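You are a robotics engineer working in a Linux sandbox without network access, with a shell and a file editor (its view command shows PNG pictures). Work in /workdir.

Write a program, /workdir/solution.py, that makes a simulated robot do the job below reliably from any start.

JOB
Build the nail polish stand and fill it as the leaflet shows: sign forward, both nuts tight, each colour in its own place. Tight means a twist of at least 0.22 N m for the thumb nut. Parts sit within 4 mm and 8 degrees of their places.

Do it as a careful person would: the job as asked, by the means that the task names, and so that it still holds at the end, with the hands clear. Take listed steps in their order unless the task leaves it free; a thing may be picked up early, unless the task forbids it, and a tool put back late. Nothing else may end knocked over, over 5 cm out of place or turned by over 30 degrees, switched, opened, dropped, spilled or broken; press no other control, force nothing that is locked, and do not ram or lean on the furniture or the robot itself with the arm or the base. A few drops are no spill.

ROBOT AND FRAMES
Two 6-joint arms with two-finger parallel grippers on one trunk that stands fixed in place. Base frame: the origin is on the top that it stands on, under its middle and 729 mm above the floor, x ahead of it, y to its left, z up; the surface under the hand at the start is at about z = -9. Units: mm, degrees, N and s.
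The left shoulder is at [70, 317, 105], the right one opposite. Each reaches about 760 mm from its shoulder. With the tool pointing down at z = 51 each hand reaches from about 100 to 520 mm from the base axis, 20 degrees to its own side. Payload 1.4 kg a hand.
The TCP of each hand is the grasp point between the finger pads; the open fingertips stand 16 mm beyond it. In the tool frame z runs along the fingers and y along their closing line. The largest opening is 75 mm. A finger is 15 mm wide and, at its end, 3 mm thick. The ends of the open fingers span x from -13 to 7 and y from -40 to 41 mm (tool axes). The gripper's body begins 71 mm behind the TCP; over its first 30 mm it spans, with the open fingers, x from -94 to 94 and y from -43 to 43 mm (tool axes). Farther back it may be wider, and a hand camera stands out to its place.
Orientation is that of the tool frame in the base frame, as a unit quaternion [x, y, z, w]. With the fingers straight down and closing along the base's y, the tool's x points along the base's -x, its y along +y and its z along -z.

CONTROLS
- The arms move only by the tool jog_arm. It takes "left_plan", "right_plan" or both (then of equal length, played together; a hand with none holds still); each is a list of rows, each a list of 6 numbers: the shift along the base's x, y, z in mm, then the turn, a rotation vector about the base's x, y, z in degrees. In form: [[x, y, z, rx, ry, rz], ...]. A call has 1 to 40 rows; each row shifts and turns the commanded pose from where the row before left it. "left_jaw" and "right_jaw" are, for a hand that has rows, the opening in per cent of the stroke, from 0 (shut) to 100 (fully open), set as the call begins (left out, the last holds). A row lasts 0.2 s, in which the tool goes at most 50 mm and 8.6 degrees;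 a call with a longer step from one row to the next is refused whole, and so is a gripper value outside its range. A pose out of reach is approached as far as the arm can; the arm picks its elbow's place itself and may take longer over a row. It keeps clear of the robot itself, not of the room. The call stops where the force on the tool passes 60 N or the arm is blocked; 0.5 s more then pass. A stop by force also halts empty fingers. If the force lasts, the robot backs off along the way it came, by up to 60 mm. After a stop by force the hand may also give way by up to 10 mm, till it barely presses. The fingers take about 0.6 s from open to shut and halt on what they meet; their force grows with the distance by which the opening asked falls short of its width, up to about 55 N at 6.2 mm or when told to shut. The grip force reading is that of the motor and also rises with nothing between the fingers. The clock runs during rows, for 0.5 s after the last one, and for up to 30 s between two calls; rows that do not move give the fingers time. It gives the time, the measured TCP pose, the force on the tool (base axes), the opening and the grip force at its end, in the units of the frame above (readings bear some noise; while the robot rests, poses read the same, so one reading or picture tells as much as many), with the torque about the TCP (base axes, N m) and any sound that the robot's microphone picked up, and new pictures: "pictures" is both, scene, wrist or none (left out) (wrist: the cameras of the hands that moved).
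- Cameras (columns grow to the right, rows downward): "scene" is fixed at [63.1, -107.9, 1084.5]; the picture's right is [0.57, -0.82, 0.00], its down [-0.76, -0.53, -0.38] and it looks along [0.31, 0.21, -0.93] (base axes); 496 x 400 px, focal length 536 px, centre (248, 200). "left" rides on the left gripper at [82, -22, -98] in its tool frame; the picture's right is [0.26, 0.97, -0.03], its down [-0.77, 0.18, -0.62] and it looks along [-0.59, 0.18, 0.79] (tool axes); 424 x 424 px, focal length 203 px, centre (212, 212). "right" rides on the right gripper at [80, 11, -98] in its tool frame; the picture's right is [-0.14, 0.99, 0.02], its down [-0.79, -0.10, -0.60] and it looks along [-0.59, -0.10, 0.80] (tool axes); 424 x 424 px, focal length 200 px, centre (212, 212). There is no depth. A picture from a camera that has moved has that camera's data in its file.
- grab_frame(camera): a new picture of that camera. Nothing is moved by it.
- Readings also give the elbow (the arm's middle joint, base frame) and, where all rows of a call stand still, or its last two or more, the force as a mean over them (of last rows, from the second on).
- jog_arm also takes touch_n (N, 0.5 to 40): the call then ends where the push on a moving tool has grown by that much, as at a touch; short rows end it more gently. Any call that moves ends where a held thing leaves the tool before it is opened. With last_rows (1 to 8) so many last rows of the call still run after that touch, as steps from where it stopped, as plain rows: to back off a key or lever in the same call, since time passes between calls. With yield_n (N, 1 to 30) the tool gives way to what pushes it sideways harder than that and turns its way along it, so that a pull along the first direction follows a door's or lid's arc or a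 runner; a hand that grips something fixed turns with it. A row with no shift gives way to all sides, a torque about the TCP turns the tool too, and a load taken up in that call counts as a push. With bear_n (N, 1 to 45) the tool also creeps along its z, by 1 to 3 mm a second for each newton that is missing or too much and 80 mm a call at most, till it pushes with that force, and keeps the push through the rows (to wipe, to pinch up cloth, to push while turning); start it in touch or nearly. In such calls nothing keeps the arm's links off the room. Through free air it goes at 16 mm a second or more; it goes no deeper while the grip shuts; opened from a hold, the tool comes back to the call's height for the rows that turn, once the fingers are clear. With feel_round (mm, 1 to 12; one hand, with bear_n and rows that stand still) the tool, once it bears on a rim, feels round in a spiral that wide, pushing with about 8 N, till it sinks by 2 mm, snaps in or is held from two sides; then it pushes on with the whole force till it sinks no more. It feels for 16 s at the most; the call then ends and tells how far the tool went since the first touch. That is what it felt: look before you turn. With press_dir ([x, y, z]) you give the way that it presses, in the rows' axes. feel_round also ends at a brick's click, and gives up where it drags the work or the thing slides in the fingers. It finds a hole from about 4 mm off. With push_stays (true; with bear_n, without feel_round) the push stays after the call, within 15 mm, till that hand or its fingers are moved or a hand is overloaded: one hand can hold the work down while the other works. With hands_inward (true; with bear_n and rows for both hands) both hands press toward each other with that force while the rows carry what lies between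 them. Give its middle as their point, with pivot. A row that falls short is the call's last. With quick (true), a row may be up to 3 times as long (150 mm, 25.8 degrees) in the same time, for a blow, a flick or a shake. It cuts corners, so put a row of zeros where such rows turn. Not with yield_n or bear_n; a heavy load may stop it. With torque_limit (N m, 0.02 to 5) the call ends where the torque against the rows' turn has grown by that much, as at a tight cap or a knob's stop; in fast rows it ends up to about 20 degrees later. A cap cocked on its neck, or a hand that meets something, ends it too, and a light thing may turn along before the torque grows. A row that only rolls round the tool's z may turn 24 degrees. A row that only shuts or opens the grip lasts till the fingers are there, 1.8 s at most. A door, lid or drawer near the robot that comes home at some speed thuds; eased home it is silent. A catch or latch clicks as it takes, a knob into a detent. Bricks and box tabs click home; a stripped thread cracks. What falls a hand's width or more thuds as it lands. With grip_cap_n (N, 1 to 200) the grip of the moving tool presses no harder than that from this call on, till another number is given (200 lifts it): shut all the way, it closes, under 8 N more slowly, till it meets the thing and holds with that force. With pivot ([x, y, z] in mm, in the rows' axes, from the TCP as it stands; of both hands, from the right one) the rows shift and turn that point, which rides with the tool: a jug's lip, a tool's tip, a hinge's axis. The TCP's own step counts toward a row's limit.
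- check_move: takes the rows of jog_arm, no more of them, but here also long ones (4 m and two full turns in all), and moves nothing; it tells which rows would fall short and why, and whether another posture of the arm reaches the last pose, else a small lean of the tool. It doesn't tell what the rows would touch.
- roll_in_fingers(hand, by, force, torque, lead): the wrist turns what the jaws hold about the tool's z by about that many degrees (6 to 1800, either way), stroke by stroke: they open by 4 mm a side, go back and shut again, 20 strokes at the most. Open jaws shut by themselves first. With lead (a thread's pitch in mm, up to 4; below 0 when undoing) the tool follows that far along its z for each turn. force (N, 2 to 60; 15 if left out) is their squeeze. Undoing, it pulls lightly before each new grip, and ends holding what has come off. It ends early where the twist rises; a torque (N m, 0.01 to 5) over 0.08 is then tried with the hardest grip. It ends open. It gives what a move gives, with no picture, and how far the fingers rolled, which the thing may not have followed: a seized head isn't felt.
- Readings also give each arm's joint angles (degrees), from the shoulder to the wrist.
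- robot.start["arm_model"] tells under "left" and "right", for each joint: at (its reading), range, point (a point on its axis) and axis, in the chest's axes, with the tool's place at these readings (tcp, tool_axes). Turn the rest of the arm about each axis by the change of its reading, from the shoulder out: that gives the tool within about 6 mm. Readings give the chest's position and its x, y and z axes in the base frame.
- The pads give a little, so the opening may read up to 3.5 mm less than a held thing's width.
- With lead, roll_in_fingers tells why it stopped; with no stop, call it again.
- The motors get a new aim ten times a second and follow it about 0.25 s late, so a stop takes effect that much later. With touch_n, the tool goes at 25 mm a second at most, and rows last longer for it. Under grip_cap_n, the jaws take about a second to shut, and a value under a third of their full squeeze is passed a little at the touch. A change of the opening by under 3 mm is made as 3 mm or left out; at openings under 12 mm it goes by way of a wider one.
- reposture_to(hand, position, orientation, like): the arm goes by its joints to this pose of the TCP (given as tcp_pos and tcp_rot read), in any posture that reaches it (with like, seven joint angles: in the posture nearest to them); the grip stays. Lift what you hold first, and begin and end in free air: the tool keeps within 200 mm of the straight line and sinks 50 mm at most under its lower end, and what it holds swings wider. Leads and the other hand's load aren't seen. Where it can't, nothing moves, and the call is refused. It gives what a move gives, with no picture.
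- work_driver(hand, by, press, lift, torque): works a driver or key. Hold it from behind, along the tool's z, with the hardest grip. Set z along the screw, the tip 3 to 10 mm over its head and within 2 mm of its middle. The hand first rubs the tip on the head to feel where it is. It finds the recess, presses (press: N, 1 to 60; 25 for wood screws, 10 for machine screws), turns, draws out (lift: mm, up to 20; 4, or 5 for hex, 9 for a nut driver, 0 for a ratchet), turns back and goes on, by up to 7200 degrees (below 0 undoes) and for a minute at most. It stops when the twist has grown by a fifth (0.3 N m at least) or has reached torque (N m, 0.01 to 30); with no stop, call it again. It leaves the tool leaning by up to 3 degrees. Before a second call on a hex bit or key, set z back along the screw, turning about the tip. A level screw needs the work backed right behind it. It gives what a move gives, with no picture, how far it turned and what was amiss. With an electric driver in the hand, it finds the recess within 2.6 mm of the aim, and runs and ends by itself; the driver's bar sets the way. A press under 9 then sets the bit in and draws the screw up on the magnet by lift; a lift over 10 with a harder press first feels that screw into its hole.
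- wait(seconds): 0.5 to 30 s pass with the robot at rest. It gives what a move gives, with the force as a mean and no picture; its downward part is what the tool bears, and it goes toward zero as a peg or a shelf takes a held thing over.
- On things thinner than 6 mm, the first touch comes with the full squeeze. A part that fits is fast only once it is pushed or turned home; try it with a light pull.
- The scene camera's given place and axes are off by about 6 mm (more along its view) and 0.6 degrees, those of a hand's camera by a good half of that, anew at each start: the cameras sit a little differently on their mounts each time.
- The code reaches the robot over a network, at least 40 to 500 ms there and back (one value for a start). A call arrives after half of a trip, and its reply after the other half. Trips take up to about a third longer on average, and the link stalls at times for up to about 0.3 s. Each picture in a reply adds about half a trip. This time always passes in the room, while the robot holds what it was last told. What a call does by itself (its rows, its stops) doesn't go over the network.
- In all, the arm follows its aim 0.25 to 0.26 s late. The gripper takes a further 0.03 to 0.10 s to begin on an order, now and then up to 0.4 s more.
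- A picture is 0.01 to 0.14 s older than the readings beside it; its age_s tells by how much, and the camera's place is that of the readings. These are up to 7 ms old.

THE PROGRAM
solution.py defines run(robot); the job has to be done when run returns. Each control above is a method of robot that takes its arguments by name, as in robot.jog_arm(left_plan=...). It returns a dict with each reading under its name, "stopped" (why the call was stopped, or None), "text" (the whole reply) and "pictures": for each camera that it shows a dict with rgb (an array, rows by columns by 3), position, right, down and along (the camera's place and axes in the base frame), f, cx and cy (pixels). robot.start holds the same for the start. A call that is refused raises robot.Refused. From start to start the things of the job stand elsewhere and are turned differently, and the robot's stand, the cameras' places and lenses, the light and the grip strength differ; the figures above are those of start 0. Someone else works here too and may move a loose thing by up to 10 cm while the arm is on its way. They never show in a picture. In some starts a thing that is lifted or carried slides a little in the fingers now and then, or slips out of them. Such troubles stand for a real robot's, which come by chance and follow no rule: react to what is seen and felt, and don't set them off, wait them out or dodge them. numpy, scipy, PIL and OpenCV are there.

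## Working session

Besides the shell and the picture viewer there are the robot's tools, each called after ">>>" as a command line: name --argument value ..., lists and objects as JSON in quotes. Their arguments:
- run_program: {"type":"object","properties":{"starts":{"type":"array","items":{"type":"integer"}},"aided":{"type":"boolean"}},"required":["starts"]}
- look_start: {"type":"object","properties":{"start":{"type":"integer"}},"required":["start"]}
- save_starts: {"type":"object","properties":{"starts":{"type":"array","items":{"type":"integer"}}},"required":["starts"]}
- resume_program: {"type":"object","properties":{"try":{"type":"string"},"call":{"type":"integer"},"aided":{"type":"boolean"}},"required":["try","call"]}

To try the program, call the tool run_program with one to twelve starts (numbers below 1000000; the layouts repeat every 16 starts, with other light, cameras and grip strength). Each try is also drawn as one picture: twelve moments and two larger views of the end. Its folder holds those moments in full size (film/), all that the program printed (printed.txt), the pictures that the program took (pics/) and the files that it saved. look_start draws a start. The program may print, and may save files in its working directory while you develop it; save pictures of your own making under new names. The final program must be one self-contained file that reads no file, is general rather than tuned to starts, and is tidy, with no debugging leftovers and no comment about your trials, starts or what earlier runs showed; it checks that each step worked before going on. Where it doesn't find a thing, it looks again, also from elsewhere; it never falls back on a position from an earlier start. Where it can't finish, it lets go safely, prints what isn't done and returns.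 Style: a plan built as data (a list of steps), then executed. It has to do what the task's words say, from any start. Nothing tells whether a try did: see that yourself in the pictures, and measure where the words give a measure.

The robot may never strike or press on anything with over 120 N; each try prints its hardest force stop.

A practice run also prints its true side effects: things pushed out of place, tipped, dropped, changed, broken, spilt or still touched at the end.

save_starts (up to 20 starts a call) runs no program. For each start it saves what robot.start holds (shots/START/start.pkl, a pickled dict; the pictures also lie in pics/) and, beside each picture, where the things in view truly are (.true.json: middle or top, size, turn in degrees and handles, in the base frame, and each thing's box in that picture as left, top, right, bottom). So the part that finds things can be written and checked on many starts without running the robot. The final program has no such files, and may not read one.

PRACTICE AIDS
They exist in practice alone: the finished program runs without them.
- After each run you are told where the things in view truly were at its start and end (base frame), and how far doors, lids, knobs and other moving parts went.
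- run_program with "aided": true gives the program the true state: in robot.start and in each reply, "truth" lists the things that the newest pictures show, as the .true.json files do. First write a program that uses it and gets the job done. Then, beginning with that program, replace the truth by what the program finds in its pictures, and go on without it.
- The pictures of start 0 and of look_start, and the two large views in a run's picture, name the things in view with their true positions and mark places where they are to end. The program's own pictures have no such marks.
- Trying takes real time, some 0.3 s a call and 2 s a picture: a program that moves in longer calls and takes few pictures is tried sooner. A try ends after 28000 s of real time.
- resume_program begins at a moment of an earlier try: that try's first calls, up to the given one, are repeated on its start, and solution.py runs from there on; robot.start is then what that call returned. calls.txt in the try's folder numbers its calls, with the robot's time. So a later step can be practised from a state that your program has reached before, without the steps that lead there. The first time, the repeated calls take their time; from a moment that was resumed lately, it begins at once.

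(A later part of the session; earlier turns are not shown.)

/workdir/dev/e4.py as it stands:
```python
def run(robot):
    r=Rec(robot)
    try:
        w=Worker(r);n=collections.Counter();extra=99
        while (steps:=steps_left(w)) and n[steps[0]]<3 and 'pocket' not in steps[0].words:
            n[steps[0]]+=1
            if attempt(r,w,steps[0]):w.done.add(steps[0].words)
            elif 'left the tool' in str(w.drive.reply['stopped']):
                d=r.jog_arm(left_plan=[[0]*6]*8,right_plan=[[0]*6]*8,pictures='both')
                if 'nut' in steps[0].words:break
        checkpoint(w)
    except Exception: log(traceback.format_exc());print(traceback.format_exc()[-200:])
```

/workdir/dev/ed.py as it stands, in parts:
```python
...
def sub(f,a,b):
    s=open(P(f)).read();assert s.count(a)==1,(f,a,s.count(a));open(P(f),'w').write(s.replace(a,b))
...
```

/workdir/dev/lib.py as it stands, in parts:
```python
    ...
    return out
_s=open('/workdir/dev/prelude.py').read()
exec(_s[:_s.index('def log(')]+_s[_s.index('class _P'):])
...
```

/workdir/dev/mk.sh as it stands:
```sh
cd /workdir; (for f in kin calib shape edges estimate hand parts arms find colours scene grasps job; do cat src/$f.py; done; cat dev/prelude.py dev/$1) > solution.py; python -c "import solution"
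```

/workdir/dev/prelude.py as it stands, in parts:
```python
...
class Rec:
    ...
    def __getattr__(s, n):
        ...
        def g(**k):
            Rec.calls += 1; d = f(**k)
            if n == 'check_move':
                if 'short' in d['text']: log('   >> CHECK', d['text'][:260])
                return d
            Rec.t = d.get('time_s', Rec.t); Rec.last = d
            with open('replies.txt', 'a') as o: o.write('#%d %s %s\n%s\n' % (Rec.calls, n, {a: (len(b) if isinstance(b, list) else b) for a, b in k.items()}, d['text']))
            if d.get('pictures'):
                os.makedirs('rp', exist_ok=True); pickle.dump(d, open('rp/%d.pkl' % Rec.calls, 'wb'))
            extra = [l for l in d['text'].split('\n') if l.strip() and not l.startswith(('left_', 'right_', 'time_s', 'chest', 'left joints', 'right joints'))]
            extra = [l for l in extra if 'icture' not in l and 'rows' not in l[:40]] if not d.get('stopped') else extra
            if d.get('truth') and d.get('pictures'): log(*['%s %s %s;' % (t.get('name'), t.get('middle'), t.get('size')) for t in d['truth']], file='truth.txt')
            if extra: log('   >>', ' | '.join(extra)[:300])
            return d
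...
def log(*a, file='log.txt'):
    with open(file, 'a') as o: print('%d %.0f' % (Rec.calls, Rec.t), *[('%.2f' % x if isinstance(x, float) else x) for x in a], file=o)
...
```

```bash
cd /workdir && python - <<'E'
import sys; sys.path.insert(0,'dev')
from ed import sub
sub('/workdir/dev/prelude.py', """            if d.get('truth') and d.get('pictures'): log(*['%s %s %s;' % (t.get('name'), t.get('middle'), t.get('size')) for t in d['truth']], file='truth.txt')""",
"""            if d.get('truth') and d.get('pictures'): log(repr(d['truth']), file='truth.txt')""")
E
cat dev/ed.py; grep -n truth dev/prelude.py; sh dev/mk.sh e4.py; cat src/job.py
```

```text
def P(f):return '/workdir/src/'+f+('' if f.endswith('.py') else '.py')
def sub(f,a,b):
    s=open(P(f)).read();assert s.count(a)==1,(f,a,s.count(a));open(P(f),'w').write(s.replace(a,b))
def between(f,a,b,new):
    s=open(P(f)).read();i=s.index(a);j=s.index(b,i) if b else len(s);open(P(f),'w').write(s[:i]+new+s[j:])
29:            if d.get('truth') and d.get('pictures'): log(*['%s %s %s;' % (t.get('name'), t.get('middle'), t.get('size')) for t in d['truth']], file='truth.txt')


# ---------------------------------------------------------------- handling the parts

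# Joint angles from which the two cameras together see the whole bench.
SURVEY = {"left": ((35, -17, 6, -10, 12, 38), (36, -2, -6, -8, 22, 78), (50, 4, -14, -8, -8, 95),
                   (32, -6, -2, -22, -10, -15), (50, -16, 3, -8, -25, -70), (19, 0, -6, -15, -40, -62),
                   (0, -35, 15, -8, 0, 0), (-21, -8, -1, -10, 32, 56), (-8, -2, -10, -10, -12, 88),
                   (-36, -14, 0, -8, 0, 6), (-42, -4, -3, -20, 25, 45), (4, -12, -2, -8, 14, -88)),
          "right": ((-20, -30, 12, -8, 4, 15), (-35, -5, -3, -14, 30, 50), (-25, -20, 6, -8, -10, 100),
                    (-9, -8, 0, -15, -24, -45), (15, -4, -8, -8, 12, -88), (4, 3, -11, -22, 0, 0),
                    (-18, -10, 2, -8, 40, 78), (35, -26, 9, -8, -6, -16), (40, -3, -4, -15, -35, -60),
                    (26, -4, -2, -27, 13, 20), (22, -2, -9, -8, -5, 75), (45, -11, -2, -10, -2, -5))}

# Where the kit lays out each kind of part, and the spots to look at for a part that is not there.
LAID_OUT = {"side": BOARD_AREA, "sign": BOARD_AREA, "shelf": BOARD_AREA,
            "nut": ((-112, -370), (218, -110)), "bottle": ((-112, 60), (218, 400))}
SEARCH_SPOTS = [(x, y) for x in (-150, 0, 160) for y in (400, 240, 80, -80, -240, -400, -560, 540)]

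# The points that enter a seat first, how deep they go, the part's pose against its seat as they enter,
# and the half width and the height of the space to be watched there.
Fit = collections.namedtuple("Fit", "feet depth entering watched", defaults=[pose(), (8, 2)])
FITS = {"side": Fit(((-73, 0, 0),), RAIL_TOP, pose((5, 0, 3.8), rot(-3 * EY))),
        "shelf": Fit(((0, -RAIL_Y, 0), (0, RAIL_Y, 0)), TAB_TOP),
        "sign": Fit(((0, -RAIL_Y, 0), (0, RAIL_Y, 0)), STUD_TOP - POST_TOP),
        "nut": Fit(((0, 0, 0),), STUD_TOP - THREAD_START, watched=(12, 2)),
        "bottle": Fit(((0, 0, 0),), SHELF_TOP - POCKET_FLOOR, watched=(13, 22))}
FULL_GRIP, BOTTLE_GRIP, RUNNING_GRIP = 200, 30, 16

# Twists in N m: at which a nut is felt to seat, the least that counts as tight with a margin, and the aim.
SEATING_TWIST, LEAST_TWIST, TIGHT_TWIST = 0.08, 0.28, 0.37


class Worker:
    def __init__(self, robot):
        self.scene = Scene(robot.start)
        self.drive = Drive(robot, self.scene)
        self.arms = [Arm(side, self.drive, self.scene) for side in SIDES]
        self.arms[0].other, self.arms[1].other = self.arms[::-1]
        self.random = np.random.default_rng(0)
        self.colours, self.done, self.troubled = {}, set(), False
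        self.unseen = collections.Counter()
        self.last_seen = {name: np.mean(area, 0) for name, area in LAID_OUT.items()} | {"bottle": np.array([60, 390])}

    # ---- looking

    def survey(self):
        """Calibrate the arms and find the base and all loose parts."""
        shots = []
        if not self.scene.base:
            paths = {}
            for arm in self.arms:
                T = tool_at(arm.side, arm.q)
                across = cross(unit((T[:3, 3] - ARM_FOOT[arm.side]) * (1, 1, 0)), EZ)
                raised = [pose((*T[:2, 3], z), rot(across * lean) @ T[:3, :3]) for z, lean in ((170, 14), (225, 28))]
                paths[arm.side] = paced(arm.side, [arm.q] + [joints_for(arm.side, T)[0] for T in raised * int(T[2, 3] < 170)])
            self.drive.play(paths)
            for views in zip(*SURVEY.values()):
                shots += self.drive.play({side: paced(side, [self.drive.command[side], np.array(q, float)])
                                          for side, q in zip(SURVEY, views)}, look=SIDES)
            self.scene.calibrate(shots)
            for name, area in LAID_OUT.items():
                self.scene.find(shots, name, area)
            self.scene.note_looks(shots, self.scene.things)
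        self.find_missing(shots)

    def look_at(self, points, count=2, **wishes):
        """Shots of some points from different sides, by the free hands in turn."""
        shots = []
        for arm in sorted(self.arms, key=lambda arm: np.linalg.norm(ARM_FOOT[arm.side] - points[0])) * count:
            if len(shots) < count and not arm.held:
                view = arm.viewpoint(points, unlike=[shot.camera[:3, 3] for shot in shots], **wishes)
                if view is not None:
                    arm.other.go_home()
                    shots += arm.travel(view, look=[arm.side])
                    self.scene.align(shots[-1:])
                    show(self.scene, shots[-1:])  # DEV
        return shots

    def searches(self, name, survey):
        """Shots, with the area and the rest poses to be looked for in them, outward from where a part was last seen."""
        if survey:
            yield survey, LAID_OUT[name], [pose()]
        last, shots, reach = self.last_seen[name], [], 110 + SHAPES[name].radius
        spots = [last] + sorted(np.array(SEARCH_SPOTS), key=lambda spot: np.linalg.norm(spot - last))
        for spot in spots[:3] + spots[:7] + spots:
            if spot is last:
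                self.scene.mirages.clear()
            log("search", name, spot)  # DEV
            points = apply(self.scene.bench, self.scene.ground((spot - 60, spot + 60), 60).reshape(-1, 3) + 12 * EZ)
            shots = shots[-9:] + self.look_at(points, 2 if shots else 3, elevation=60, reach=(220, 420))
            yield shots, (spot - reach, spot + reach), [pose()] + FALLEN[name]
        raise Failed("a %s is nowhere to be seen" % name)

    def find_missing(self, survey=()):
        """Search for each part that is not known."""
        scene = self.scene
        for name in filter(scene.missing, SHAPES):
            for shots, area, rests in self.searches(name, survey):
                doubts = 0
                for thing in scene.suspects(shots, name, area, rests, LYING_ANYHOW):
                    if scene.missing(name) and doubts < 2 and scene.merit(shots, thing, LYING_ANYHOW) > 0.47:
                        doubts += not self.confirm(thing, shots)
                if not scene.missing(name):
                    break

    def confirm(self, thing, shots):
        """Look at a suspected thing from close by, and take it up if it is there."""
        scene, suspected = self.scene, thing.T
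        scene.doubt(thing, LYING_ANYHOW)
        close = self.look_at([thing.middle], elevation=55, reach=(1.5 * thing.shape.radius + 100, 420))
        shots = close + nearest_shots(shots, thing.middle, 2)
        if not scene.refit(shots, thing, AT_REST, SUPPORT_TO_FIND[thing.name]):
            scene.things.remove(thing)
            scene.mirages.append(suspected)
            return False
        scene.track(shots, thing, LYING_ANYHOW)
        scene.note_looks(shots, [thing])
        log("found", thing.name, (inv(scene.base.T) @ thing.T)[:3, 3], thing.T[:3, 2], share(scene.support.get(thing, (0, 0))))  # DEV
        return True

    def lose(self, thing, point):
        """Forget a thing, so that it is searched for from this point."""
        self.scene.things.remove(thing)
        self.last_seen[thing.name] = apply(inv(self.scene.bench), point)[:2]

    def track(self, shots, thing, sigma):
        seen = self.scene.track(shots, thing, sigma)
        if not self.scene.stand_seen():
            raise Failed("the stand is not where it was")
        return seen

    def measure(self, thing, shots):
        """Measure a thing at rest, and make sure that those around it are still in their places."""
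        gone = self.scene.gone(shots, thing.T[:3, 3]) if self.track(shots, thing, AT_REST) else [thing]
        for lost in gone:
            self.lose(lost, lost.T[:3, 3])
        if gone:
            raise Failed("a %s is not where it was" % gone[0].name)

    def measure_held(self, arm, shots, within=np.inf):
        """Measure the thing in a hand; it must not have slipped by more than so many mm.

        A thing that stays hard to see, but that the fingers still feel, is taken to be as it was.
        """
        if arm.width < 2 or not self.track(shots, arm.held, IN_HAND):
            self.unseen[arm.held] += 1
            if self.unseen[arm.held] < 3 or arm.width < max(2, arm.grasp.width - 4):
                raise Failed("the %s is not seen in the hand" % arm.held.name)
        slip = difference(arm.held.T @ arm.grasp.T, pose())
        if np.linalg.norm(slip * (1, 1, 1, 0, 0.6, 0)) > within:
            log("SLIP", slip)  # DEV
            raise Failed("the %s slipped in the fingers" % arm.held.name)

    def read_leaflet(self):
        """Read which colour belongs in which pocket."""
        leaflet, readings = self.scene.bench @ LEAFLET_POSE, []
        for _ in range(3):
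            points = apply(leaflet, np.vstack([PRINTED_RINGS, PRINTED_NUTS]) - EX)
            for shot in self.look_at(points, reach=(110, 260), facing=-leaflet[:3, 0]):
                if seen := printed_tones(shot, leaflet):
                    readings.append(seen[0])
                    leaflet = seen[1]
                    log("leaflet", name_colours(seen[0], IN_PRINT), seen[0].round(2).tolist(), file="leaflet.txt")  # DEV
            if len(readings) > 1:
                names, misfit, lead = name_colours(np.median(readings, 0), IN_PRINT)
                if misfit < 0.6 and lead > 0.015 and sum(name_colours(seen, IN_PRINT)[0] == names for seen in readings) > 1:
                    self.colours = dict(zip(POCKETS, names))
                    return
        raise Failed("the leaflet's colours are not clear")

    def watch(self, arm, points, tools):
        """Bring the other hand's camera to where it sees these points while this hand goes through some poses."""
        solids = [solid for T in tools for solid in arm.solids(arm.calibration.readings_for(T))] + arm.solids()
        view = arm.other.viewpoint(points, solids, [(tools[0] @ arm.calibration.mount)[:3, 3]], 30)
        if view is None:
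            arm.other.go_home()
        elif view is not arm.other.q:
            arm.other.travel(view)

    # ---- moving parts

    def plan_hops(self, things, seat):
        """The part among these that is best brought to a seat, and the hops that bring it there."""
        choices = []
        for thing in things:
            room = self.arms[0].room([thing])
            start = InHand(self.arms[SIDES.index(thing.holder)]) if thing.holder else Station(thing, thing.T, room, TILTS_TO_TAKE)
            end = Station(thing, self.scene.on_stand(*seat), room, TILTS_TO_FIT)
            choices.append((thing, [best_hop(self.arms, start, end)], start, end))
        best = min(choices, key=lambda choice: cost_of(choice[1]))[:2]
        for thing, _, start, end in sorted(choices, key=lambda choice: choice[0].T[0, 3]):
            if cost_of(best[1]) > 7.5 and len(best[1]) == 1:
                stops = (Station(thing, T, end.room) for T in self.scene.free_places(thing, self.random))
                best = min(best, (thing, best_hops(self.arms, start, end, stops) or [None]), key=lambda choice: cost_of(choice[1]))
        if not all(best[1]):
            raise Failed("no grip brings the %s to its place" % things[0].name)
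        log("hops", [(h.arm.side, round(h.cost, 1), h.grip.T[:3, 3], h.grip.T[:3, 2], (inv(self.scene.base.T) @ h.goal)[:3, 3]) for h in best[1]])  # DEV
        return best

    def take(self, thing, hop):
        """Grip a part and lift it; if it slips at that, set it back."""
        arm, scene = hop.arm, self.scene

        def at_grip(out=0.0):
            return shifted(thing.T @ hop.take.turn @ hop.grip.T, hop.take.away * out)

        with arm.trying(at_grip()):
            shots = arm.travel(at_grip(1), hop.grip.opening, [arm.side])
            self.measure(thing, shots)
            if thing.name == "bottle":
                named = scene.bottles_by_colour()
                scene.note_looks(shots, [thing])
                if named != scene.bottles_by_colour():
                    raise Failed("the bottle shows another colour from close by")
            arm.settle(at_grip(0.9), hop.take.away, 2.5)
            arm.grasp, arm.way_out = hop.grip, hop.take.away
            self.measure(thing, arm.move(shifted(at_grip(), 3 * unit(hop.take.away)), 6, look=[arm.side]))
            arm.settle(at_grip(), hop.take.away)
            arm.grip(0, grip_cap_n=BOTTLE_GRIP if thing.name == "bottle" else FULL_GRIP)
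            log("gripped", arm.width, self.drive.reply[arm.side + "_finger_force"], difference(arm.tool, at_grip()))  # DEV
            if abs(arm.width - hop.grip.width + 0.6) > 3:
                raise Failed("the fingers missed the " + thing.name)
        arm.taken = thing.T @ hop.take.turn, arm.tool, hop.take.away
        along_pads = difference(inv(arm.tool) @ at_grip(), pose()) * (1, 0, 1, 0, 1, 0)
        thing.T, thing.holder, arm.held = nudged(pose(), along_pads) @ inv(hop.grip.T), arm.side, thing
        scene.doubt(thing, IN_HAND)
        arm.lift(LIFT, 4)
        arm.way_out = None
        with contextlib.suppress(Failed):
            return self.measure_held(arm, arm.look(), 6)
        lifted = arm.tool
        self.watch(arm, apply(lifted, [thing.middle, (0, 0, 16)]), [lifted, arm.taken[1]])
        arm.return_to(lifted)
        try:
            self.measure_held(arm, self.drive.play({}, look=SIDES), 6)
        except Failed:
            if arm.width > 2:
                self.set_back(arm)
            raise

    def set_back(self, arm):
        """Set the held thing down where it was taken."""
        (origin, taken_at, away), edges = arm.taken, arm.held.shape.balls()[:, :3]
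        arm.return_to(shifted(taken_at, EZ * LIFT))
        arm.way_out = away
        lowest = apply(arm.tool @ arm.held.T, edges)[:, 2].min() - apply(origin, edges)[:, 2].min()
        arm.move(pose((*taken_at[:2, 3], arm.tool[2, 3] - lowest - 2), taken_at[:3, :3]), 3, touching=True)
        arm.move(arm.carrying(origin, -2), 3, touching=True)
        self.release(arm, origin)

    def release(self, arm, T, look=()):
        """Let go of the held thing at about this pose, draw back and see where it is."""
        thing = arm.held
        thing.T, thing.holder, arm.held = T, None, None
        self.scene.doubt(thing, AT_REST)
        arm.grip(arm.width + 6)
        self.measure(thing, self.draw_back(arm, look or [arm.side]))
        log("released", difference(thing.T, T))  # DEV

    def draw_back(self, arm, look=()):
< truncated lines 268-294 >
..., low)), **options)

        aim, press = np.r_[-7 * (thing.name == "shelf") * hop.goal[:3, 0], 0, 0, 0], 4.0
        half, high = fit.watched
        points = [apply(hop.goal, foot) + (x, y, fit.depth + z) for foot in fit.feet
                  for x, y, z in itertools.product((-half, half), (-half, half), {2, high})]
        above = arm.carrying(nudged(hop.goal @ hop.leave.turn, aim), LIFT)
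        arm.travel(above)
        self.watch(arm, points, [arm.carrying(hop.goal @ hop.leave.turn)])
        arm.return_to(above)
        self.measure_held(arm, self.drive.play({}, look=SIDES), 7)
        arm.way_out = hop.leave.away
        if aim.any():
            dip(9, 4)
        aim[:] = 0
        self.measure_held(arm, dip(6, 2.5, look=SIDES), 7)
        for attempt in range(10):
            scene.shaken()
            self.measure_held(arm, dip(4.5, -press, touching=True, look=SIDES), 9)
            miss = apply(arm.tool @ thing.T, fit.feet) - apply(entering(), fit.feet)
            log("peck", (miss @ hop.goal[:3, :3]).ravel(), difference(arm.tool @ thing.T, entering())[3:], aim, press)  # DEV
            if miss[:, 2].max() < -2 and np.abs(miss[:, :2]).max() < 3.5:
                return aim, fit.depth - press
            turned = difference(arm.tool @ thing.T, entering())[3:] * (0.3, 0.3, thing.name in ("side", "shelf", "sign"))
            aim -= max(0.3, 1 / (attempt + 1.6)) * np.r_[miss.mean(0)[:2], 0, turned]
            aim[:2] += self.random.normal(0, 0.6 * (attempt > 2), 2)
            if miss[:, 2].min() > 0.6 and press < 7 or miss[:, 2].mean() < -1.2 and press < 8:
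                press += 1.5
        raise Failed("the %s does not go in" % thing.name)

    def fit(self, thing, hop):
        """Set the held part into its seat."""
        arm, fit = hop.arm, FITS[thing.name]
        aim, height = self.enter(thing, hop)
        seat = nudged(self.scene.true_seat(thing.name, hop.goal, fit), aim)
        level = pose(-fit.entering[0, 3] * EX)
        ways = [(fit.entering, height), (level @ pose((0, 0, fit.entering[2, 3]), fit.entering[:3, :3]), height),
                (level, max(height - 3, -2.5)), (pose(), -2.5)]
        for press, within in ((4, 2.2), (6, 2.5), (8, 3), (0, 0.4 * fit.depth)):
            ways = [arm.carrying(seat @ T @ hop.leave.turn, z) for T, z in ways]
            self.scene.shaken()
            path = [q for a, b in zip(ways, ways[1:]) for q in arm.line(a, b, 2)]
            self.measure_held(arm, arm.follow(path, touching=True, look=SIDES))
            left = apply(inv(seat) @ arm.tool @ thing.T, [*fit.feet, -np.array(fit.feet[0])])[:, 2]
            log("home", left, difference(arm.tool @ thing.T, seat @ hop.leave.turn))  # DEV
            if left.max() < within:
                self.scene.shaken()
                return self.release(arm, self.scene.true_seat(thing.name, hop.goal, fit), SIDES)
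            ways = [(pose((x, y, 0)), -press) for x, y in ((0, 0), (4, 0), (0, 4), (-4, 0), (0, -4), (0, 0))]
        raise Failed("the %s does not go home" % thing.name)

    def sits_in(self, thing, seat):
        off = inv(self.scene.on_stand(*seat)) @ thing.T
        straight = min(off[2, 2], off[0, 0] if thing.name in ("side", "sign") else 1)
        return np.linalg.norm(apply(off, thing.shape.centre) - thing.shape.centre) < 3.6 and straight > math.cos(math.radians(5))

    def seen_in(self, thing, seat):
        """Whether a thing sits in a seat; in doubt it is looked at once more."""
        if not self.sits_in(thing, seat):
            self.measure(thing, self.look_at([thing.middle], reach=(2 * thing.shape.radius + 80, 420)))
        return self.sits_in(thing, seat)

    def place(self, name, seat):
        """Bring a part to its seat; a bottle has to be of the colour that the leaflet shows there."""
        self.find_missing()
        goal = self.scene.on_stand(*seat)
        things = [self.scene.bottles_by_colour()[self.colours[seat]]] if name == "bottle" else self.scene.all(name, loose=True)
        begun = [thing for thing in things if thing.holder or np.linalg.norm((thing.T - goal)[:3, 3]) < 40]
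        for arm in self.arms:
            if arm.held and arm.held not in things:
                self.put_away(arm)
        thing = next((thing for thing in begun if not thing.holder and self.seen_in(thing, seat)), None)
        if thing is None:
            thing, hops = self.plan_hops(begun or things, seat)
            thing.seat = None
            for hop in hops:
                if thing.holder:
                    hop.arm.grasp = hop.grip
                else:
                    self.take(thing, hop)
                with hop.arm.trying(hop.goal @ hop.leave.turn @ hop.grip.T):
                    (self.fit if hop is hops[-1] or name == "side" else self.set_down)(thing, hop)
            if not self.seen_in(thing, seat):
                raise Failed("the %s does not sit right" % name)
        thing.seat = seat

    def check_sign(self):
        """See that the lettering faces the front."""
        sign, = self.scene.all("sign")
        points = apply(sign.T, [(-4, y, z) for y in (-50, 50) for z in (10, 38)])
        if not self.scene.face_sign(self.look_at(points, 1, elevation=25, facing=-sign.T[:3, 0]), sign):
            sign.seat = None
            raise Failed("the sign faces the back")

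    def tighten(self, seat):
        """Run a nut down its stud in a grip that slips once it seats, then draw it up in a firm one."""
        scene, nut = self.scene, next(nut for nut in self.scene.all("nut") if nut.seat == seat)
        low = pose(apply(scene.base.T, (*seat[:2], POST_TOP + SIGN_BAR)))
        ease, arm, grip, first = best_stroke(self.arms, shifted(low, 1.5 * EZ), self.arms[0].room([nut]))
        log("stroke", ease, arm.side, grip.T[:3, 2], first)  # DEV
        if ease < 0:
            raise Failed("no hand can turn the nut")

        def at(angle, height=1.5):
            return pose(nut.T[:3, 3] + EZ * height, rot(EZ * (first - angle))) @ grip.T

        def angle_now():
            return wrap(first - yaw_of(arm.tool @ inv(grip.T)))

        def swing(start, end, step, height=1.5, pause=0, **options):
            angles = [start] * pause + list(np.linspace(start, end, math.ceil(abs(end - start) / step) + 1))
            return arm.follow([arm.calibration.readings_for(at(angle, height)) for angle in angles], **options)

        def let_go(end, look):
            shots = swing(angle_now(), end, 8, pause=3, opening=grip.opening, look=look)
            if shots:
                scene.shaken(0.6)
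                self.measure(nut, shots)
                log("nut", (inv(low) @ nut.T)[:3, 3])  # DEV

        def twist_now():
            return self.drive.reply[arm.side + "_torque"][2] - np.median(idles)

        def draw_up(press):
            """Turn on while the nut resists; gives the twist that it has taken, and whether the stand turned along."""
            yaw, twists, slid = yaw_of(scene.base.T), [0], False
            for angle in np.arange(0, STROKE - 4, 4):
                swing(angle, angle + 4, 2, 1.5 - press, touching=True)
                twists.append(twist_now())
                if twists[-1] > 2 * SEATING_TWIST:
                    scene.shaken(3)
                    scene.track(self.drive.play({}, look=SIDES), nut, AT_REST)
                    slid = abs(yaw_of(scene.base.T) - yaw) > 1.2
                log("twist", angle, twists[-1], yaw_of(scene.base.T) - yaw, arm.width, self.drive.command[arm.side] - arm.q)  # DEV
                if slid or np.mean(twists[-2:]) > TIGHT_TWIST or angle > 6 and max(twists[-2:]) < SEATING_TWIST:
                    break
            return np.convolve(twists, (0.5, 0.5)).max(), slid

        arm.travel(at(STROKE / 2, 20), grip.opening)
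        self.watch(arm, apply(nut.T, [(x, y, 8) for x in (-14, 14) for y in (-14, 14)]), [at(a) for a in (0, STROKE / 2, STROKE)])
        self.measure(nut, arm.travel(at(STROKE / 2, 18), look=SIDES))
        arm.settle(at(STROKE / 2, 16), EZ, 2)
        arm.grasp, arm.way_out = grip, EZ * 20
        arm.move(at(STROKE / 2, 2.5), 5)
        idles, press = [0.07] * 3, 0
        for stroke in range(45):
            let_go(0, SIDES * (stroke % 4 == 0))
            nearly_down = nut.T[2, 3] - low[2, 3] < 1 or stroke > 22 or idles[-1] - np.median(idles) > SEATING_TWIST
            arm.grip(0, grip_cap_n=FULL_GRIP if nearly_down else RUNNING_GRIP)
            if abs(arm.width - grip.width) > 3.5:
                raise Failed("the fingers missed the nut")
            twist, slid = draw_up(press) if nearly_down else (0, False)
            if twist > (LEAST_TWIST if slid else TIGHT_TWIST):
                break
            press = min(press + 7 * slid, 21)
            if twist < 2 * SEATING_TWIST:
                with contextlib.suppress(Stopped):
                    swing(angle_now() + 2, STROKE, 7.5, 0 if stroke < 3 else 1, touching=True, grip_cap_n=RUNNING_GRIP)
                idles.append(self.drive.reply[arm.side + "_torque"][2])
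                log("idle", idles[-1], arm.width, self.drive.reply[arm.side + "_finger_force"])  # DEV
                nut.T = shifted(nut.T, -EZ * PITCH * STROKE / 360)
        else:
            raise Failed("the nut does not come tight")
        let_go(STROKE / 2, SIDES)
        self.measure(nut, self.draw_back(arm, SIDES))
        log("nut", (inv(low) @ nut.T)[:3, 3])  # DEV
        if nut.T[2, 3] - low[2, 3] > 3:
            raise Failed("the nut is tight before it is down")
        print("A nut is tight at %.2f N m." % twist)

    def inspect(self):
        """See that every part sits in its seat and every bottle has its pocket's colour."""
        scene = self.scene
        scene.shaken(1)
        shots = self.look_at(apply(scene.base.T, np.add(POCKETS, (-15, 0, 25))), reach=(220, 420), facing=-scene.base.T[:3, 0])
        scene.note_looks(shots, scene.all("bottle"))
        colours = {bottle: colour for colour, bottle in scene.bottles_by_colour().items()}
        for bottle, colour in colours.items():
            self.measure(bottle, shots)
            log("inspect", colour, self.colours[bottle.seat], difference(bottle.T, scene.on_stand(*bottle.seat))[:3])  # DEV
            if colour != self.colours[bottle.seat] or not self.sits_in(bottle, bottle.seat):
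                bottle.seat = None
        amiss = [thing.name for thing in scene.things if not (thing.seat and (thing.name == "nut" or self.sits_in(thing, thing.seat)))]
        if amiss:
            raise Failed("a %s is not in its place" % amiss[0])

    # ---- getting out of trouble

    def recover(self):
        """Bring both hands back into free air, and note what they have lost."""
        for arm in self.arms:
            if arm.held and arm.width < 2:
                self.lose(arm.held, apply(arm.tool, arm.held.middle))
                arm.held = None
            if arm.way_out is not None and arm.held:
                arm.way_out = None
                arm.lift(LIFT - 4, 4)
            elif arm.way_out is not None:
                self.draw_back(arm)
        if self.scene.base and not self.scene.stand_seen():
            corners = apply(self.scene.base.T, list(itertools.product((-90, 90), (-120, 120), (10,))))
            self.scene.find_stand(self.look_at(corners, 4, elevation=55, reach=(340, 460)))
        for arm in self.arms:
            if self.scene.base and not arm.held:
                with contextlib.suppress(NoWay):
                    arm.go_home()
        self.troubled = False

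    def put_away(self, arm):
        """Set the held thing down in a free place."""
        thing, start = arm.held, InHand(arm)
        stops = (Station(thing, T, arm.room()) for T in self.scene.free_places(thing, self.random, 40))
        hop = min((best_hop(self.arms, start, stop) for stop in stops), key=lambda hop: cost_of([hop]), default=None)
        if hop is None:
            raise Failed("there is no free place for the " + thing.name)
        arm.grasp = hop.grip
        (self.fit if thing.name == "side" else self.set_down)(thing, hop)

    def stand_clear(self):
        for arm in self.arms:
            if arm.held:
                self.set_back(arm)
        for arm in sorted(self.arms, key=lambda arm: -arm.tool[2, 3]):
            arm.go_home()


# ---------------------------------------------------------------- the plan

Step = collections.namedtuple("Step", "words action arguments", defaults=[()])
ROWS = ("back", "middle", "front")
PLAN = [
    Step("find the parts", Worker.survey),
    *[Step("fit the %s side" % side, Worker.place, ("side", seat)) for side, seat in zip(SIDES, SEATS["side"])],
    Step("read the colours from the leaflet", Worker.read_leaflet),
    *[Step("fit the %s shelf" % row, Worker.place, ("shelf", seat)) for row, seat in zip(ROWS, SEATS["shelf"])][::-1],
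    Step("fit the sign", Worker.place, ("sign", SEATS["sign"][0])),
    Step("check that the sign faces forward", Worker.check_sign),
    *[step for side, seat in zip(SIDES, SEATS["nut"])
      for step in (Step("put on the %s nut" % side, Worker.place, ("nut", seat)),
                   Step("tighten the %s nut" % side, Worker.tighten, (seat,)))],
    *[Step("fill pocket %d of the %s row" % (k % 4 + 1, ROWS[k // 4]), Worker.place, ("bottle", pocket))
      for k, pocket in enumerate(POCKETS)],
    Step("check the filled stand", Worker.inspect),
]
LAST_STEP = Step("take the hands clear", Worker.stand_clear)
MOST_ATTEMPTS = 10


def attempt(robot, worker, step):
    """Carry out a step; gives whether it worked."""
    checkpoint(worker)  # DEV
    log("STEP", step.words)  # DEV
    try:
        if worker.troubled:
            worker.recover()
        step.action(worker, *step.arguments)
    except (Failed, robot.Refused, np.linalg.LinAlgError) as trouble:
        print("Trying to %s: %s." % (step.words, trouble))
        log("FAILED", trouble)  # DEV
        worker.troubled = True
        return False
    for arm in worker.arms:
        arm.balked.clear()
    return True


def steps_left(worker):
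    filled = {(thing.name, thing.seat) for thing in worker.scene.things}
    return [step for step in PLAN if not (step.arguments in filled if step.action is Worker.place else step.words in worker.done)]


def carry_out(robot, worker):
    attempts = collections.Counter()
    while (steps := steps_left(worker)) and attempts[steps[0]] < MOST_ATTEMPTS:
        attempts[steps[0]] += 1
        if attempt(robot, worker, steps[0]):
            worker.done.add(steps[0].words)
    if not any(attempt(robot, worker, LAST_STEP) for _ in range(5)):
        steps.append(LAST_STEP)
    steps = steps[:3]  # DEV
    print("Not done: %s." % "; ".join(step.words for step in steps) if steps else "The stand is built and filled.")


def run(robot):
    carry_out(robot, Worker(robot))Traceback (most recent call last):
  File "<stdin>", line 3, in <module>
  File "/workdir/dev/ed.py", line 3, in sub
    s=open(P(f)).read();assert s.count(a)==1,(f,a,s.count(a));open(P(f),'w').write(s.replace(a,b))
      ~~~~^^^^^^
FileNotFoundError: [Errno 2] No such file or directory: '/workdir/src//workdir/dev/prelude.py'
```

```bash
cd /workdir && python - <<'E'
p='/workdir/dev/prelude.py'; s=open(p).read()
a="""log(*['%s %s %s;' % (t.get('name'), t.get('middle'), t.get('size')) for t in d['truth']], file='truth.txt')"""
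assert a in s
open(p,'w').write(s.replace(a,"log(repr(d['truth']), file='truth.txt')"))
E
sh dev/mk.sh e4.py; sed -n 236,268p src/job.py; df -h /tmp | tail -1; ls runs | tail -15; find /workdir -type f | wc -l
```

```text
            self.measure_held(arm, self.drive.play({}, look=SIDES), 6)
        except Failed:
            if arm.width > 2:
                self.set_back(arm)
            raise

    def set_back(self, arm):
        """Set the held thing down where it was taken."""
        (origin, taken_at, away), edges = arm.taken, arm.held.shape.balls()[:, :3]
        arm.return_to(shifted(taken_at, EZ * LIFT))
        arm.way_out = away
        lowest = apply(arm.tool @ arm.held.T, edges)[:, 2].min() - apply(origin, edges)[:, 2].min()
        arm.move(pose((*taken_at[:2, 3], arm.tool[2, 3] - lowest - 2), taken_at[:3, :3]), 3, touching=True)
        arm.move(arm.carrying(origin, -2), 3, touching=True)
        self.release(arm, origin)

    def release(self, arm, T, look=()):
        """Let go of the held thing at about this pose, draw back and see where it is."""
        thing = arm.held
        thing.T, thing.holder, arm.held = T, None, None
        self.scene.doubt(thing, AT_REST)
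        arm.grip(arm.width + 6)
        self.measure(thing, self.draw_back(arm, look or [arm.side]))
        log("released", difference(thing.T, T))  # DEV

    def draw_back(self, arm, look=()):
        """Open the fingers and take them away from what is between them."""
        way, arm.way_out = arm.way_out, None
        arm.grip(arm.grasp.opening)
        return arm.move(shifted(arm.tool, way), 7, look=look)

    def set_down(self, thing, hop):
        """Stand the held thing on the board."""
/dev/vda        252G  2.4G   79G   3% /
029_start141
029_start142
029_start143
030_start144
030_start146
030_start147
030_start149
030_start150
030_start151
030_start152
030_start153
030_start154
030_start157
030_start158
030_start159
724
```

>>> run_program --starts '[144,157,158]' --aided true

```text
start 144: the simulator could not run this start; take another

start 157: the simulator could not run this start; take another

start 158: the simulator could not run this start; take another
```

```bash
cd /workdir; ls -la runs | tail -6; ls -la runs/031* 2>/dev/null; ls /tmp/bulk 2>/dev/null; free -m
```

```text
drwxr-xr-x  2 agent agent 4096 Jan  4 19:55 030_start152
drwxr-xr-x  2 agent agent 4096 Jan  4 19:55 030_start153
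drwxr-xr-x  2 agent agent 4096 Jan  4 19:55 030_start154
drwxr-xr-x  2 agent agent 4096 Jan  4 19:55 030_start157
drwxr-xr-x  2 agent agent 4096 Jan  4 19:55 030_start158
drwxr-xr-x  2 agent agent 4096 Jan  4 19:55 030_start159
               total        used        free      shared  buff/cache   available
Mem:            3983         346        3520          13         339        3636
Swap:              0           0           0
```

>>> run_program --starts '[160,173,174]' --aided true

```text
start 160: the program ran to its end; ended at 1593 s after 788 calls; force stops 0; side effects: none; picture: runs/032_start160/film.png
truly, at the start (base frame, mm): stepped side middle [393.0, 267.0, 92.0], turned 12.0 degrees; stepped side middle [424.0, 255.0, 85.0], turned 6.0 degrees; polish shelf middle [303.0, -195.0, 18.0], turned 98.0 degrees; polish shelf middle [383.0, -162.0, 18.0], turned 95.0 degrees; polish shelf middle [473.0, -143.0, 18.0], turned -82.0 degrees; header sign middle [545.0, -130.0, 34.0], turned -89.0 degrees; display polish bottle middle [393.0, 384.0, 37.0], turned 37.0 degrees; display polish bottle middle [327.0, 475.0, 37.0], turned 44.0 degrees; display polish bottle middle [358.0, 523.0, 37.0], turned 131.0 degrees; display polish bottle middle [236.0, 484.0, 37.0], turned 154.0 degrees; display polish bottle middle [323.0, 433.0, 37.0], turned -95.0 degrees; display polish bottle middle [117.0, 440.0, 37.0], turned 28.0 degrees; display polish bottle middle [396.0, 479.0, 37.0], turned -54.0 degrees; display polish bottle middle [114.0, 395.0, 37.0], turned -89.0 degrees; display polish bottle middle [245.0, 559.0, 37.0], turned 115.0 degrees; display polish bottle middle [281.0, 419.0, 37.0], turned 127.0 degrees
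truly, at the end (base frame, mm): stepped side middle [228.0, 342.0, 101.0], turned -78.0 degrees; stepped side middle [268.0, 146.0, 101.0], turned -78.0 degrees; polish shelf middle [197.0, 233.0, 50.0], turned 102.0 degrees; polish shelf middle [240.0, 242.0, 75.0], turned 102.0 degrees; polish shelf middle [283.0, 251.0, 100.0], turned -78.0 degrees; header sign middle [314.0, 257.0, 185.0], turned -78.0 degrees; display polish bottle middle [393.0, 384.0, 37.0], turned 37.0 degrees; display polish bottle middle [327.0, 475.0, 37.0], turned 44.0 degrees; display polish bottle middle [236.0, 484.0, 37.0], turned 154.0 degrees; display polish bottle middle [323.0, 433.0, 37.0], turned -95.0 degrees; display polish bottle middle [396.0, 479.0, 37.0], turned -54.0 degrees; display polish bottle middle [114.0, 395.0, 37.0], turned -89.0 degrees; display polish bottle middle [245.0, 559.0, 37.0], turned 115.0 degrees; display polish bottle middle [300.0, 543.0, 37.0], turned 119.0 degrees; thumb nut middle [334.0, 160.0, 177.0], turned 50.0 degrees; thumb nut middle [293.0, 355.0, 177.0], turned 135.0 degrees
Trying to fit the front shelf: the right arm has no free way.
Trying to put on the left nut: the nut does not go in.
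A nut is tight at 0.45 N m.
A nut is tight at 0.42 N m.

start 173: the program ran to its end; ended at 1318 s after 690 calls; force stops 0; side effects: none; picture: runs/032_start173/film.png
truly, at the start (base frame, mm): stepped side middle [388.0, 262.0, 92.0], turned 14.0 degrees; stepped side middle [448.0, 278.0, 92.0], turned 14.0 degrees; polish shelf middle [343.0, -194.0, 26.0], turned 104.0 degrees; polish shelf middle [418.0, -169.0, 26.0], turned 104.0 degrees; polish shelf middle [479.0, -170.0, 26.0], turned 101.0 degrees; header sign middle [558.0, -151.0, 41.0], turned 90.0 degrees; display polish bottle middle [342.0, 449.0, 45.0], turned 128.0 degrees; display polish bottle middle [263.0, 501.0, 45.0], turned -147.0 degrees; display polish bottle middle [388.0, 436.0, 45.0], turned -21.0 degrees; display polish bottle middle [187.0, 492.0, 45.0], turned -34.0 degrees; display polish bottle middle [412.0, 375.0, 45.0], turned 147.0 degrees; display polish bottle middle [210.0, 421.0, 45.0], turned 54.0 degrees; display polish bottle middle [284.0, 667.0, 12.0], turned 17.0 degrees; display polish bottle middle [253.0, 417.0, 45.0], turned 69.0 degrees; display polish bottle middle [240.0, 558.0, 45.0], turned 20.0 degrees; display polish bottle middle [122.0, 395.0, 45.0], turned -65.0 degrees
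truly, at the end (base frame, mm): stepped side middle [228.0, 337.0, 108.0], turned -76.0 degrees; stepped side middle [277.0, 143.0, 108.0], turned -76.0 degrees; polish shelf middle [201.0, 227.0, 58.0], turned 104.0 degrees; polish shelf middle [243.0, 238.0, 83.0], turned 104.0 degrees; polish shelf middle [286.0, 248.0, 108.0], turned 104.0 degrees; header sign middle [317.0, 257.0, 193.0], turned -76.0 degrees; display polish bottle middle [342.0, 449.0, 45.0], turned 128.0 degrees; display polish bottle middle [263.0, 501.0, 45.0], turned -147.0 degrees; display polish bottle middle [388.0, 436.0, 45.0], turned -21.0 degrees; display polish bottle middle [187.0, 492.0, 45.0], turned -34.0 degrees; display polish bottle middle [412.0, 375.0, 45.0], turned 147.0 degrees; display polish bottle middle [210.0, 421.0, 45.0], turned 54.0 degrees; display polish bottle middle [284.0, 667.0, 12.0], turned 17.0 degrees; display polish bottle middle [253.0, 417.0, 45.0], turned 69.0 degrees; display polish bottle middle [240.0, 558.0, 45.0], turned 20.0 degrees; display polish bottle middle [122.0, 395.0, 45.0], turned -65.0 degrees
Trying to fit the sign: the right hand does not get there.
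A nut is tight at 0.39 N m.
A nut is tight at 0.41 N m.

start 174: the program ran to its end; ended at 1004 s after 551 calls; force stops 0; side effects: none; picture: runs/032_start174/film.png
truly, at the start (base frame, mm): stepped side middle [383.0, 256.0, 90.0], turned 12.0 degrees; stepped side middle [452.0, 270.0, 90.0], turned 12.0 degrees; polish shelf middle [334.0, -200.0, 24.0], turned 109.0 degrees; polish shelf middle [391.0, -158.0, 24.0], turned 107.0 degrees; polish shelf middle [467.0, -160.0, 24.0], turned 102.0 degrees; header sign middle [526.0, -157.0, 39.0], turned -79.0 degrees; display polish bottle middle [416.0, 371.0, 43.0], turned 158.0 degrees; display polish bottle middle [356.0, 376.0, 43.0], turned 100.0 degrees; display polish bottle middle [309.0, 423.0, 43.0], turned 127.0 degrees; display polish bottle middle [228.0, 488.0, 43.0], turned -164.0 degrees; display polish bottle middle [130.0, 535.0, 43.0], turned -101.0 degrees; display polish bottle middle [351.0, 575.0, 43.0], turned 91.0 degrees; display polish bottle middle [296.0, 558.0, 43.0], turned 42.0 degrees; display polish bottle middle [171.0, 534.0, 43.0], turned 102.0 degrees; display polish bottle middle [196.0, 398.0, 43.0], turned 76.0 degrees; display polish bottle middle [231.0, 436.0, 43.0], turned 17.0 degrees
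truly, at the end (base frame, mm): 
Trying to fit the front shelf: stopped in row 1 (left hand): the held thing left the tool; the commanded pose is now the measured one.
Trying to fit the back shelf: the shelf slipped in the fingers.
Trying to fit the sign: a sign is not where it was.
A nut is tight at 0.41 N m.
Trying to put on the right nut: stopped in row 8 (left hand): the held thing left the tool; the commanded pose is now the measured one.
```

```bash
cd /workdir; ls runs/032_start174; tail -25 runs/032_start174/log.txt | cut -c1-260; tail -2 runs/032_start174/truth.txt | cut -c1-3000
```

```text
calls.txt
ck
film
film.png
friction.txt
leaflet.txt
log.txt
ov
pics
printed.txt
replies.txt
rp
solution.py
stand.txt
tr
truth.txt
529 967 track nut [-0.35 -0.58  0.04 -0.3   0.4  -0.03] 0.89 41.23
529 967 twist 16.00 0.56 -0.05 23.60 [ 0.64 -1.1   0.85 -1.15 -0.71 -4.11]
531 971 track nut [ 0.59 -2.5   0.09  0.56 -0.07  0.01] 0.84 65.86
531 971 nut [-0.32 -0.91  0.45]
534 974 track nut [ 0.53 -0.12 -0.21  0.27 -0.   -0.  ] 0.84 81.45
534 974 nut [ 0.26 -0.94  0.18]
534 974 CHECKPOINT cpu 90
534 974 STEP put on the right nut
534 974 hops [('left', np.float64(4.0), array([-4.65,  0.  , 19.97]), array([ 0.42,  0.  , -0.91]), array([  67., -100.,  157.]))]
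534 974 travel right [-10. -28.   6. -14.   0.   0.] 2
536 980 travel left [-32.18  38.16 -18.96 -42.56  -8.88 -15.15] 4
538 986 track nut [-1.6  -1.11 -0.13  0.26  0.29 -0.01] 0.87 47.75
538 986   settle [ 4.34  2.52  4.82 -0.24 -0.65  0.08]
539 987   settle [ 2.61  0.73  1.41 -0.11 -0.43  0.2 ]
540 989   settle [ 0.66  1.   -0.27  0.16 -0.08  0.22]
541 990 track nut [0.08 0.84 0.2  0.26 0.08 0.  ] 0.90 49.13
541 990   settle [ 0.04 -1.05  3.21 -0.36 -0.09  0.01]
542 992   settle [ 0.9  -0.27  2.48  0.02 -0.04 -0.14]
543 994   settle [ 0.54 -0.45  0.87 -0.12 -0.03  0.04]
544 995 gripped 23.20 53.20 [ 0.68 -0.45  0.38 -0.09  0.01  0.05]
548 999 track nut [-0.57  0.06  0.68 -0.05 -0.19  0.01] 0.87 29.38
548 999 travel left [-23.73   0.71  -8.96 -12.4  -11.87 -23.27] 3
550 1002    >> heard: thud | stopped in row 8 (left hand): the held thing left the tool; the commanded pose is now the measured one
550 1002 FAILED stopped in row 8 (left hand): the held thing left the tool; the commanded pose is now the measured one
551 1004 CHECKPOINT cpu 92
541 990 [{'name': 'stepped side', 'centre': [227.0, 338.0, 106.0], 'size': [6.0, 150.0, 164.0], 'yaw': -78.0, 'tilt': 0, 'foot_top_z': [24.0, 188.0]}, {'name': 'stepped side', 'centre': [267.0, 142.0, 106.0], 'size': [6.0, 150.0, 164.0], 'yaw': -78.0, 'tilt': 0, 'foot_top_z': [24.0, 188.0]}, {'name': 'polish shelf', 'centre': [194.0, 229.0, 56.0], 'size': [222.0, 42.0, 11.0], 'yaw': 102.0, 'tilt': 0, 'foot_top_z': [50.0, 61.0]}, {'name': 'polish shelf', 'centre': [238.0, 238.0, 81.0], 'size': [222.0, 42.0, 11.0], 'yaw': 102.0, 'tilt': 0, 'foot_top_z': [75.0, 86.0]}, {'name': 'polish shelf', 'centre': [281.0, 246.0, 106.0], 'size': [222.0, 42.0, 11.0], 'yaw': 102.0, 'tilt': 0, 'foot_top_z': [100.0, 111.0]}, {'name': 'header sign', 'centre':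 [312.0, 254.0, 191.0], 'size': [222.0, 18.0, 42.0], 'yaw': -78.0, 'tilt': 0, 'foot_top_z': [170.0, 212.0]}, {'name': 'display polish bottle', 'centre': [416.0, 371.0, 43.0], 'size': [28.0, 28.0, 69.0], 'yaw': 158.0, 'tilt': 0, 'foot_top_z': [8.0, 77.0]}, {'name': 'display polish bottle', 'centre': [356.0, 376.0, 43.0], 'size': [28.0, 28.0, 69.0], 'yaw': 100.0, 'tilt': 0, 'foot_top_z': [8.0, 77.0]}, {'name': 'display polish bottle', 'centre': [309.0, 423.0, 43.0], 'size': [28.0, 28.0, 69.0], 'yaw': 127.0, 'tilt': 0, 'foot_top_z': [8.0, 77.0]}, {'name': 'display polish bottle', 'centre': [228.0, 488.0, 43.0], 'size': [28.0, 28.0, 69.0], 'yaw': -164.0, 'tilt': 0, 'foot_top_z': [8.0, 77.0]}, {'name': 'display polish bottle', 'centre': [351.0, 575.0, 43.0], 'size': [28.0, 28.0, 69.0], 'yaw': 91.0, 'tilt': 0, 'foot_top_z': [8.0, 77.0]}, {'name': 'display polish bottle', 'centre': [296.0, 558.0, 43.0], 'size': [28.0, 28.0, 69.0], 'yaw': 42.0, 'tilt': 0, 'foot_top_z': [8.0, 77.0]}, {'name': 'display polish bottle', 'centre': [171.0, 534.0, 43.0], 'size': [28.0, 28.0, 69.0], 'yaw': 102.0, 'tilt': 0, 'foot_top_z': [8.0, 77.0]}, {'name': 'display polish bottle', 'centre': [196.0, 398.0, 43.0], 'size': [28.0, 28.0, 69.0], 'yaw': 76.0, 'tilt': 0, 'foot_top_z': [8.0, 77.0]}, {'name': 'display polish bottle', 'centre': [231.0, 436.0, 43.0], 'size': [28.0, 28.0, 69.0], 'yaw': 17.0, 'tilt': 0, 'foot_top_z': [8.0, 77.0]}, {'name': 'display polish bottle', 'centre': [370.0, 435.0, 43.0], 'size': [28.0, 28.0, 69.0], 'yaw': 3.0, 'tilt': 0, 'foot_top_z': [8.0, 77.0]}]
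548 999 [{'name': 'stepped side', 'centre': [227.0, 338.0, 106.0], 'size': [6.0, 150.0, 164.0], 'yaw': -78.0, 'tilt': 0, 'foot_top_z': [24.0, 188.0]}, {'name': 'stepped side', 'centre': [267.0, 142.0, 106.0], 'size': [6.0, 150.0, 164.0], 'yaw': -78.0, 'tilt': 0, 'foot_top_z': [24.0, 188.0]}, {'name': 'polish shelf', 'centre': [194.0, 229.0, 56.0], 'size': [222.0, 42.0, 11.0], 'yaw': 102.0, 'tilt': 0, 'foot_top_z': [50.0, 61.0]}, {'name': 'polish shelf', 'centre': [238.0, 238.0, 81.0], 'size': [222.0, 42.0, 11.0], 'yaw': 102.0, 'tilt': 0, 'foot_top_z': [75.0, 86.0]}, {'name': 'polish shelf', 'centre': [281.0, 246.0, 106.0], 'size': [222.0, 42.0, 11.0], 'yaw': 102.0, 'tilt': 0, 'foot_top_z': [100.0, 111.0]}, {'name': 'header sign', 'centre': [312.0, 254.0, 191.0], 'size': [222.0, 18.0, 42.0], 'yaw': -78.0, 'tilt': 0, 'foot_top_z': [170.0, 212.0]}, {'name': 'display polish bottle', 'centre': [416.0, 371.0, 43.0], 'size': [28.0, 28.0, 69.0], 'yaw': 158.0, 'tilt': 0, 'foot_top_z': [8.0, 77.0]}, {'name': 'display polish bottle', 'centre': [356.0, 376.0, 43.0], 'size': [28.0, 28.0, 69.0], 'yaw': 100.0, 'tilt': 0, 'foot_top_z': [8.0, 77.0]}, {'name': 'display polish bottle', 'centre': [309.0, 423.0, 43.0], 'size': [28.0, 28.0, 69.0], 'yaw': 127.0, 'tilt': 0, 'foot_top_z': [8.0, 77.0]}, {'name': 'display polish bottle', 'centre': [228.0, 488.0, 43.0], 'size': [28.0, 28.0, 69.0], 'yaw': -164.0, 'tilt': 0, 'foot_top_z': [8.0, 77.0]}, {'name': 'display polish bottle', 'centre': [351.0, 575.0, 43.0], 'size': [28.0, 28.0, 69.0], 'yaw': 91.0, 'tilt': 0, 'foot_top_z': [8.0, 77.0]}, {'name': 'display polish bottle', 'centre': [296.0, 558.0, 43.0], 'size': [28.0, 28.0, 69.0], 'yaw': 42.0, 'tilt': 0, 'foot_top_z': [8.0, 77.0]}, {'name': 'display polish bottle', 'centre': [171.0, 534.0, 43.0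], 'size': [28.0, 28.0, 69.0], 'yaw': 102.0, 'tilt': 0, 'foot_top_z': [8.0, 77.0]}, {'name': 'display polish bottle', 'centre': [196.0, 398.0, 43.0], 'size': [28.0, 28.0, 69.0], 'yaw': 76.0, 'tilt': 0, 'foot_top_z': [8.0, 77.0]}, {'name': 'display polish bottle', 'centre': [231.0, 436.0, 43.0], 'size': [28.0, 28.0, 69.0], 'yaw': 17.0, 'tilt': 0, 'foot_top_z': [8.0, 77.0]}, {'name': 'display polish bottle', 'centre': [370.0, 435.0, 43.0], 'size': [28.0, 28.0, 69.0], 'yaw': 3.0, 'tilt': 0, 'foot_top_z': [8.0, 77.0]}]
```

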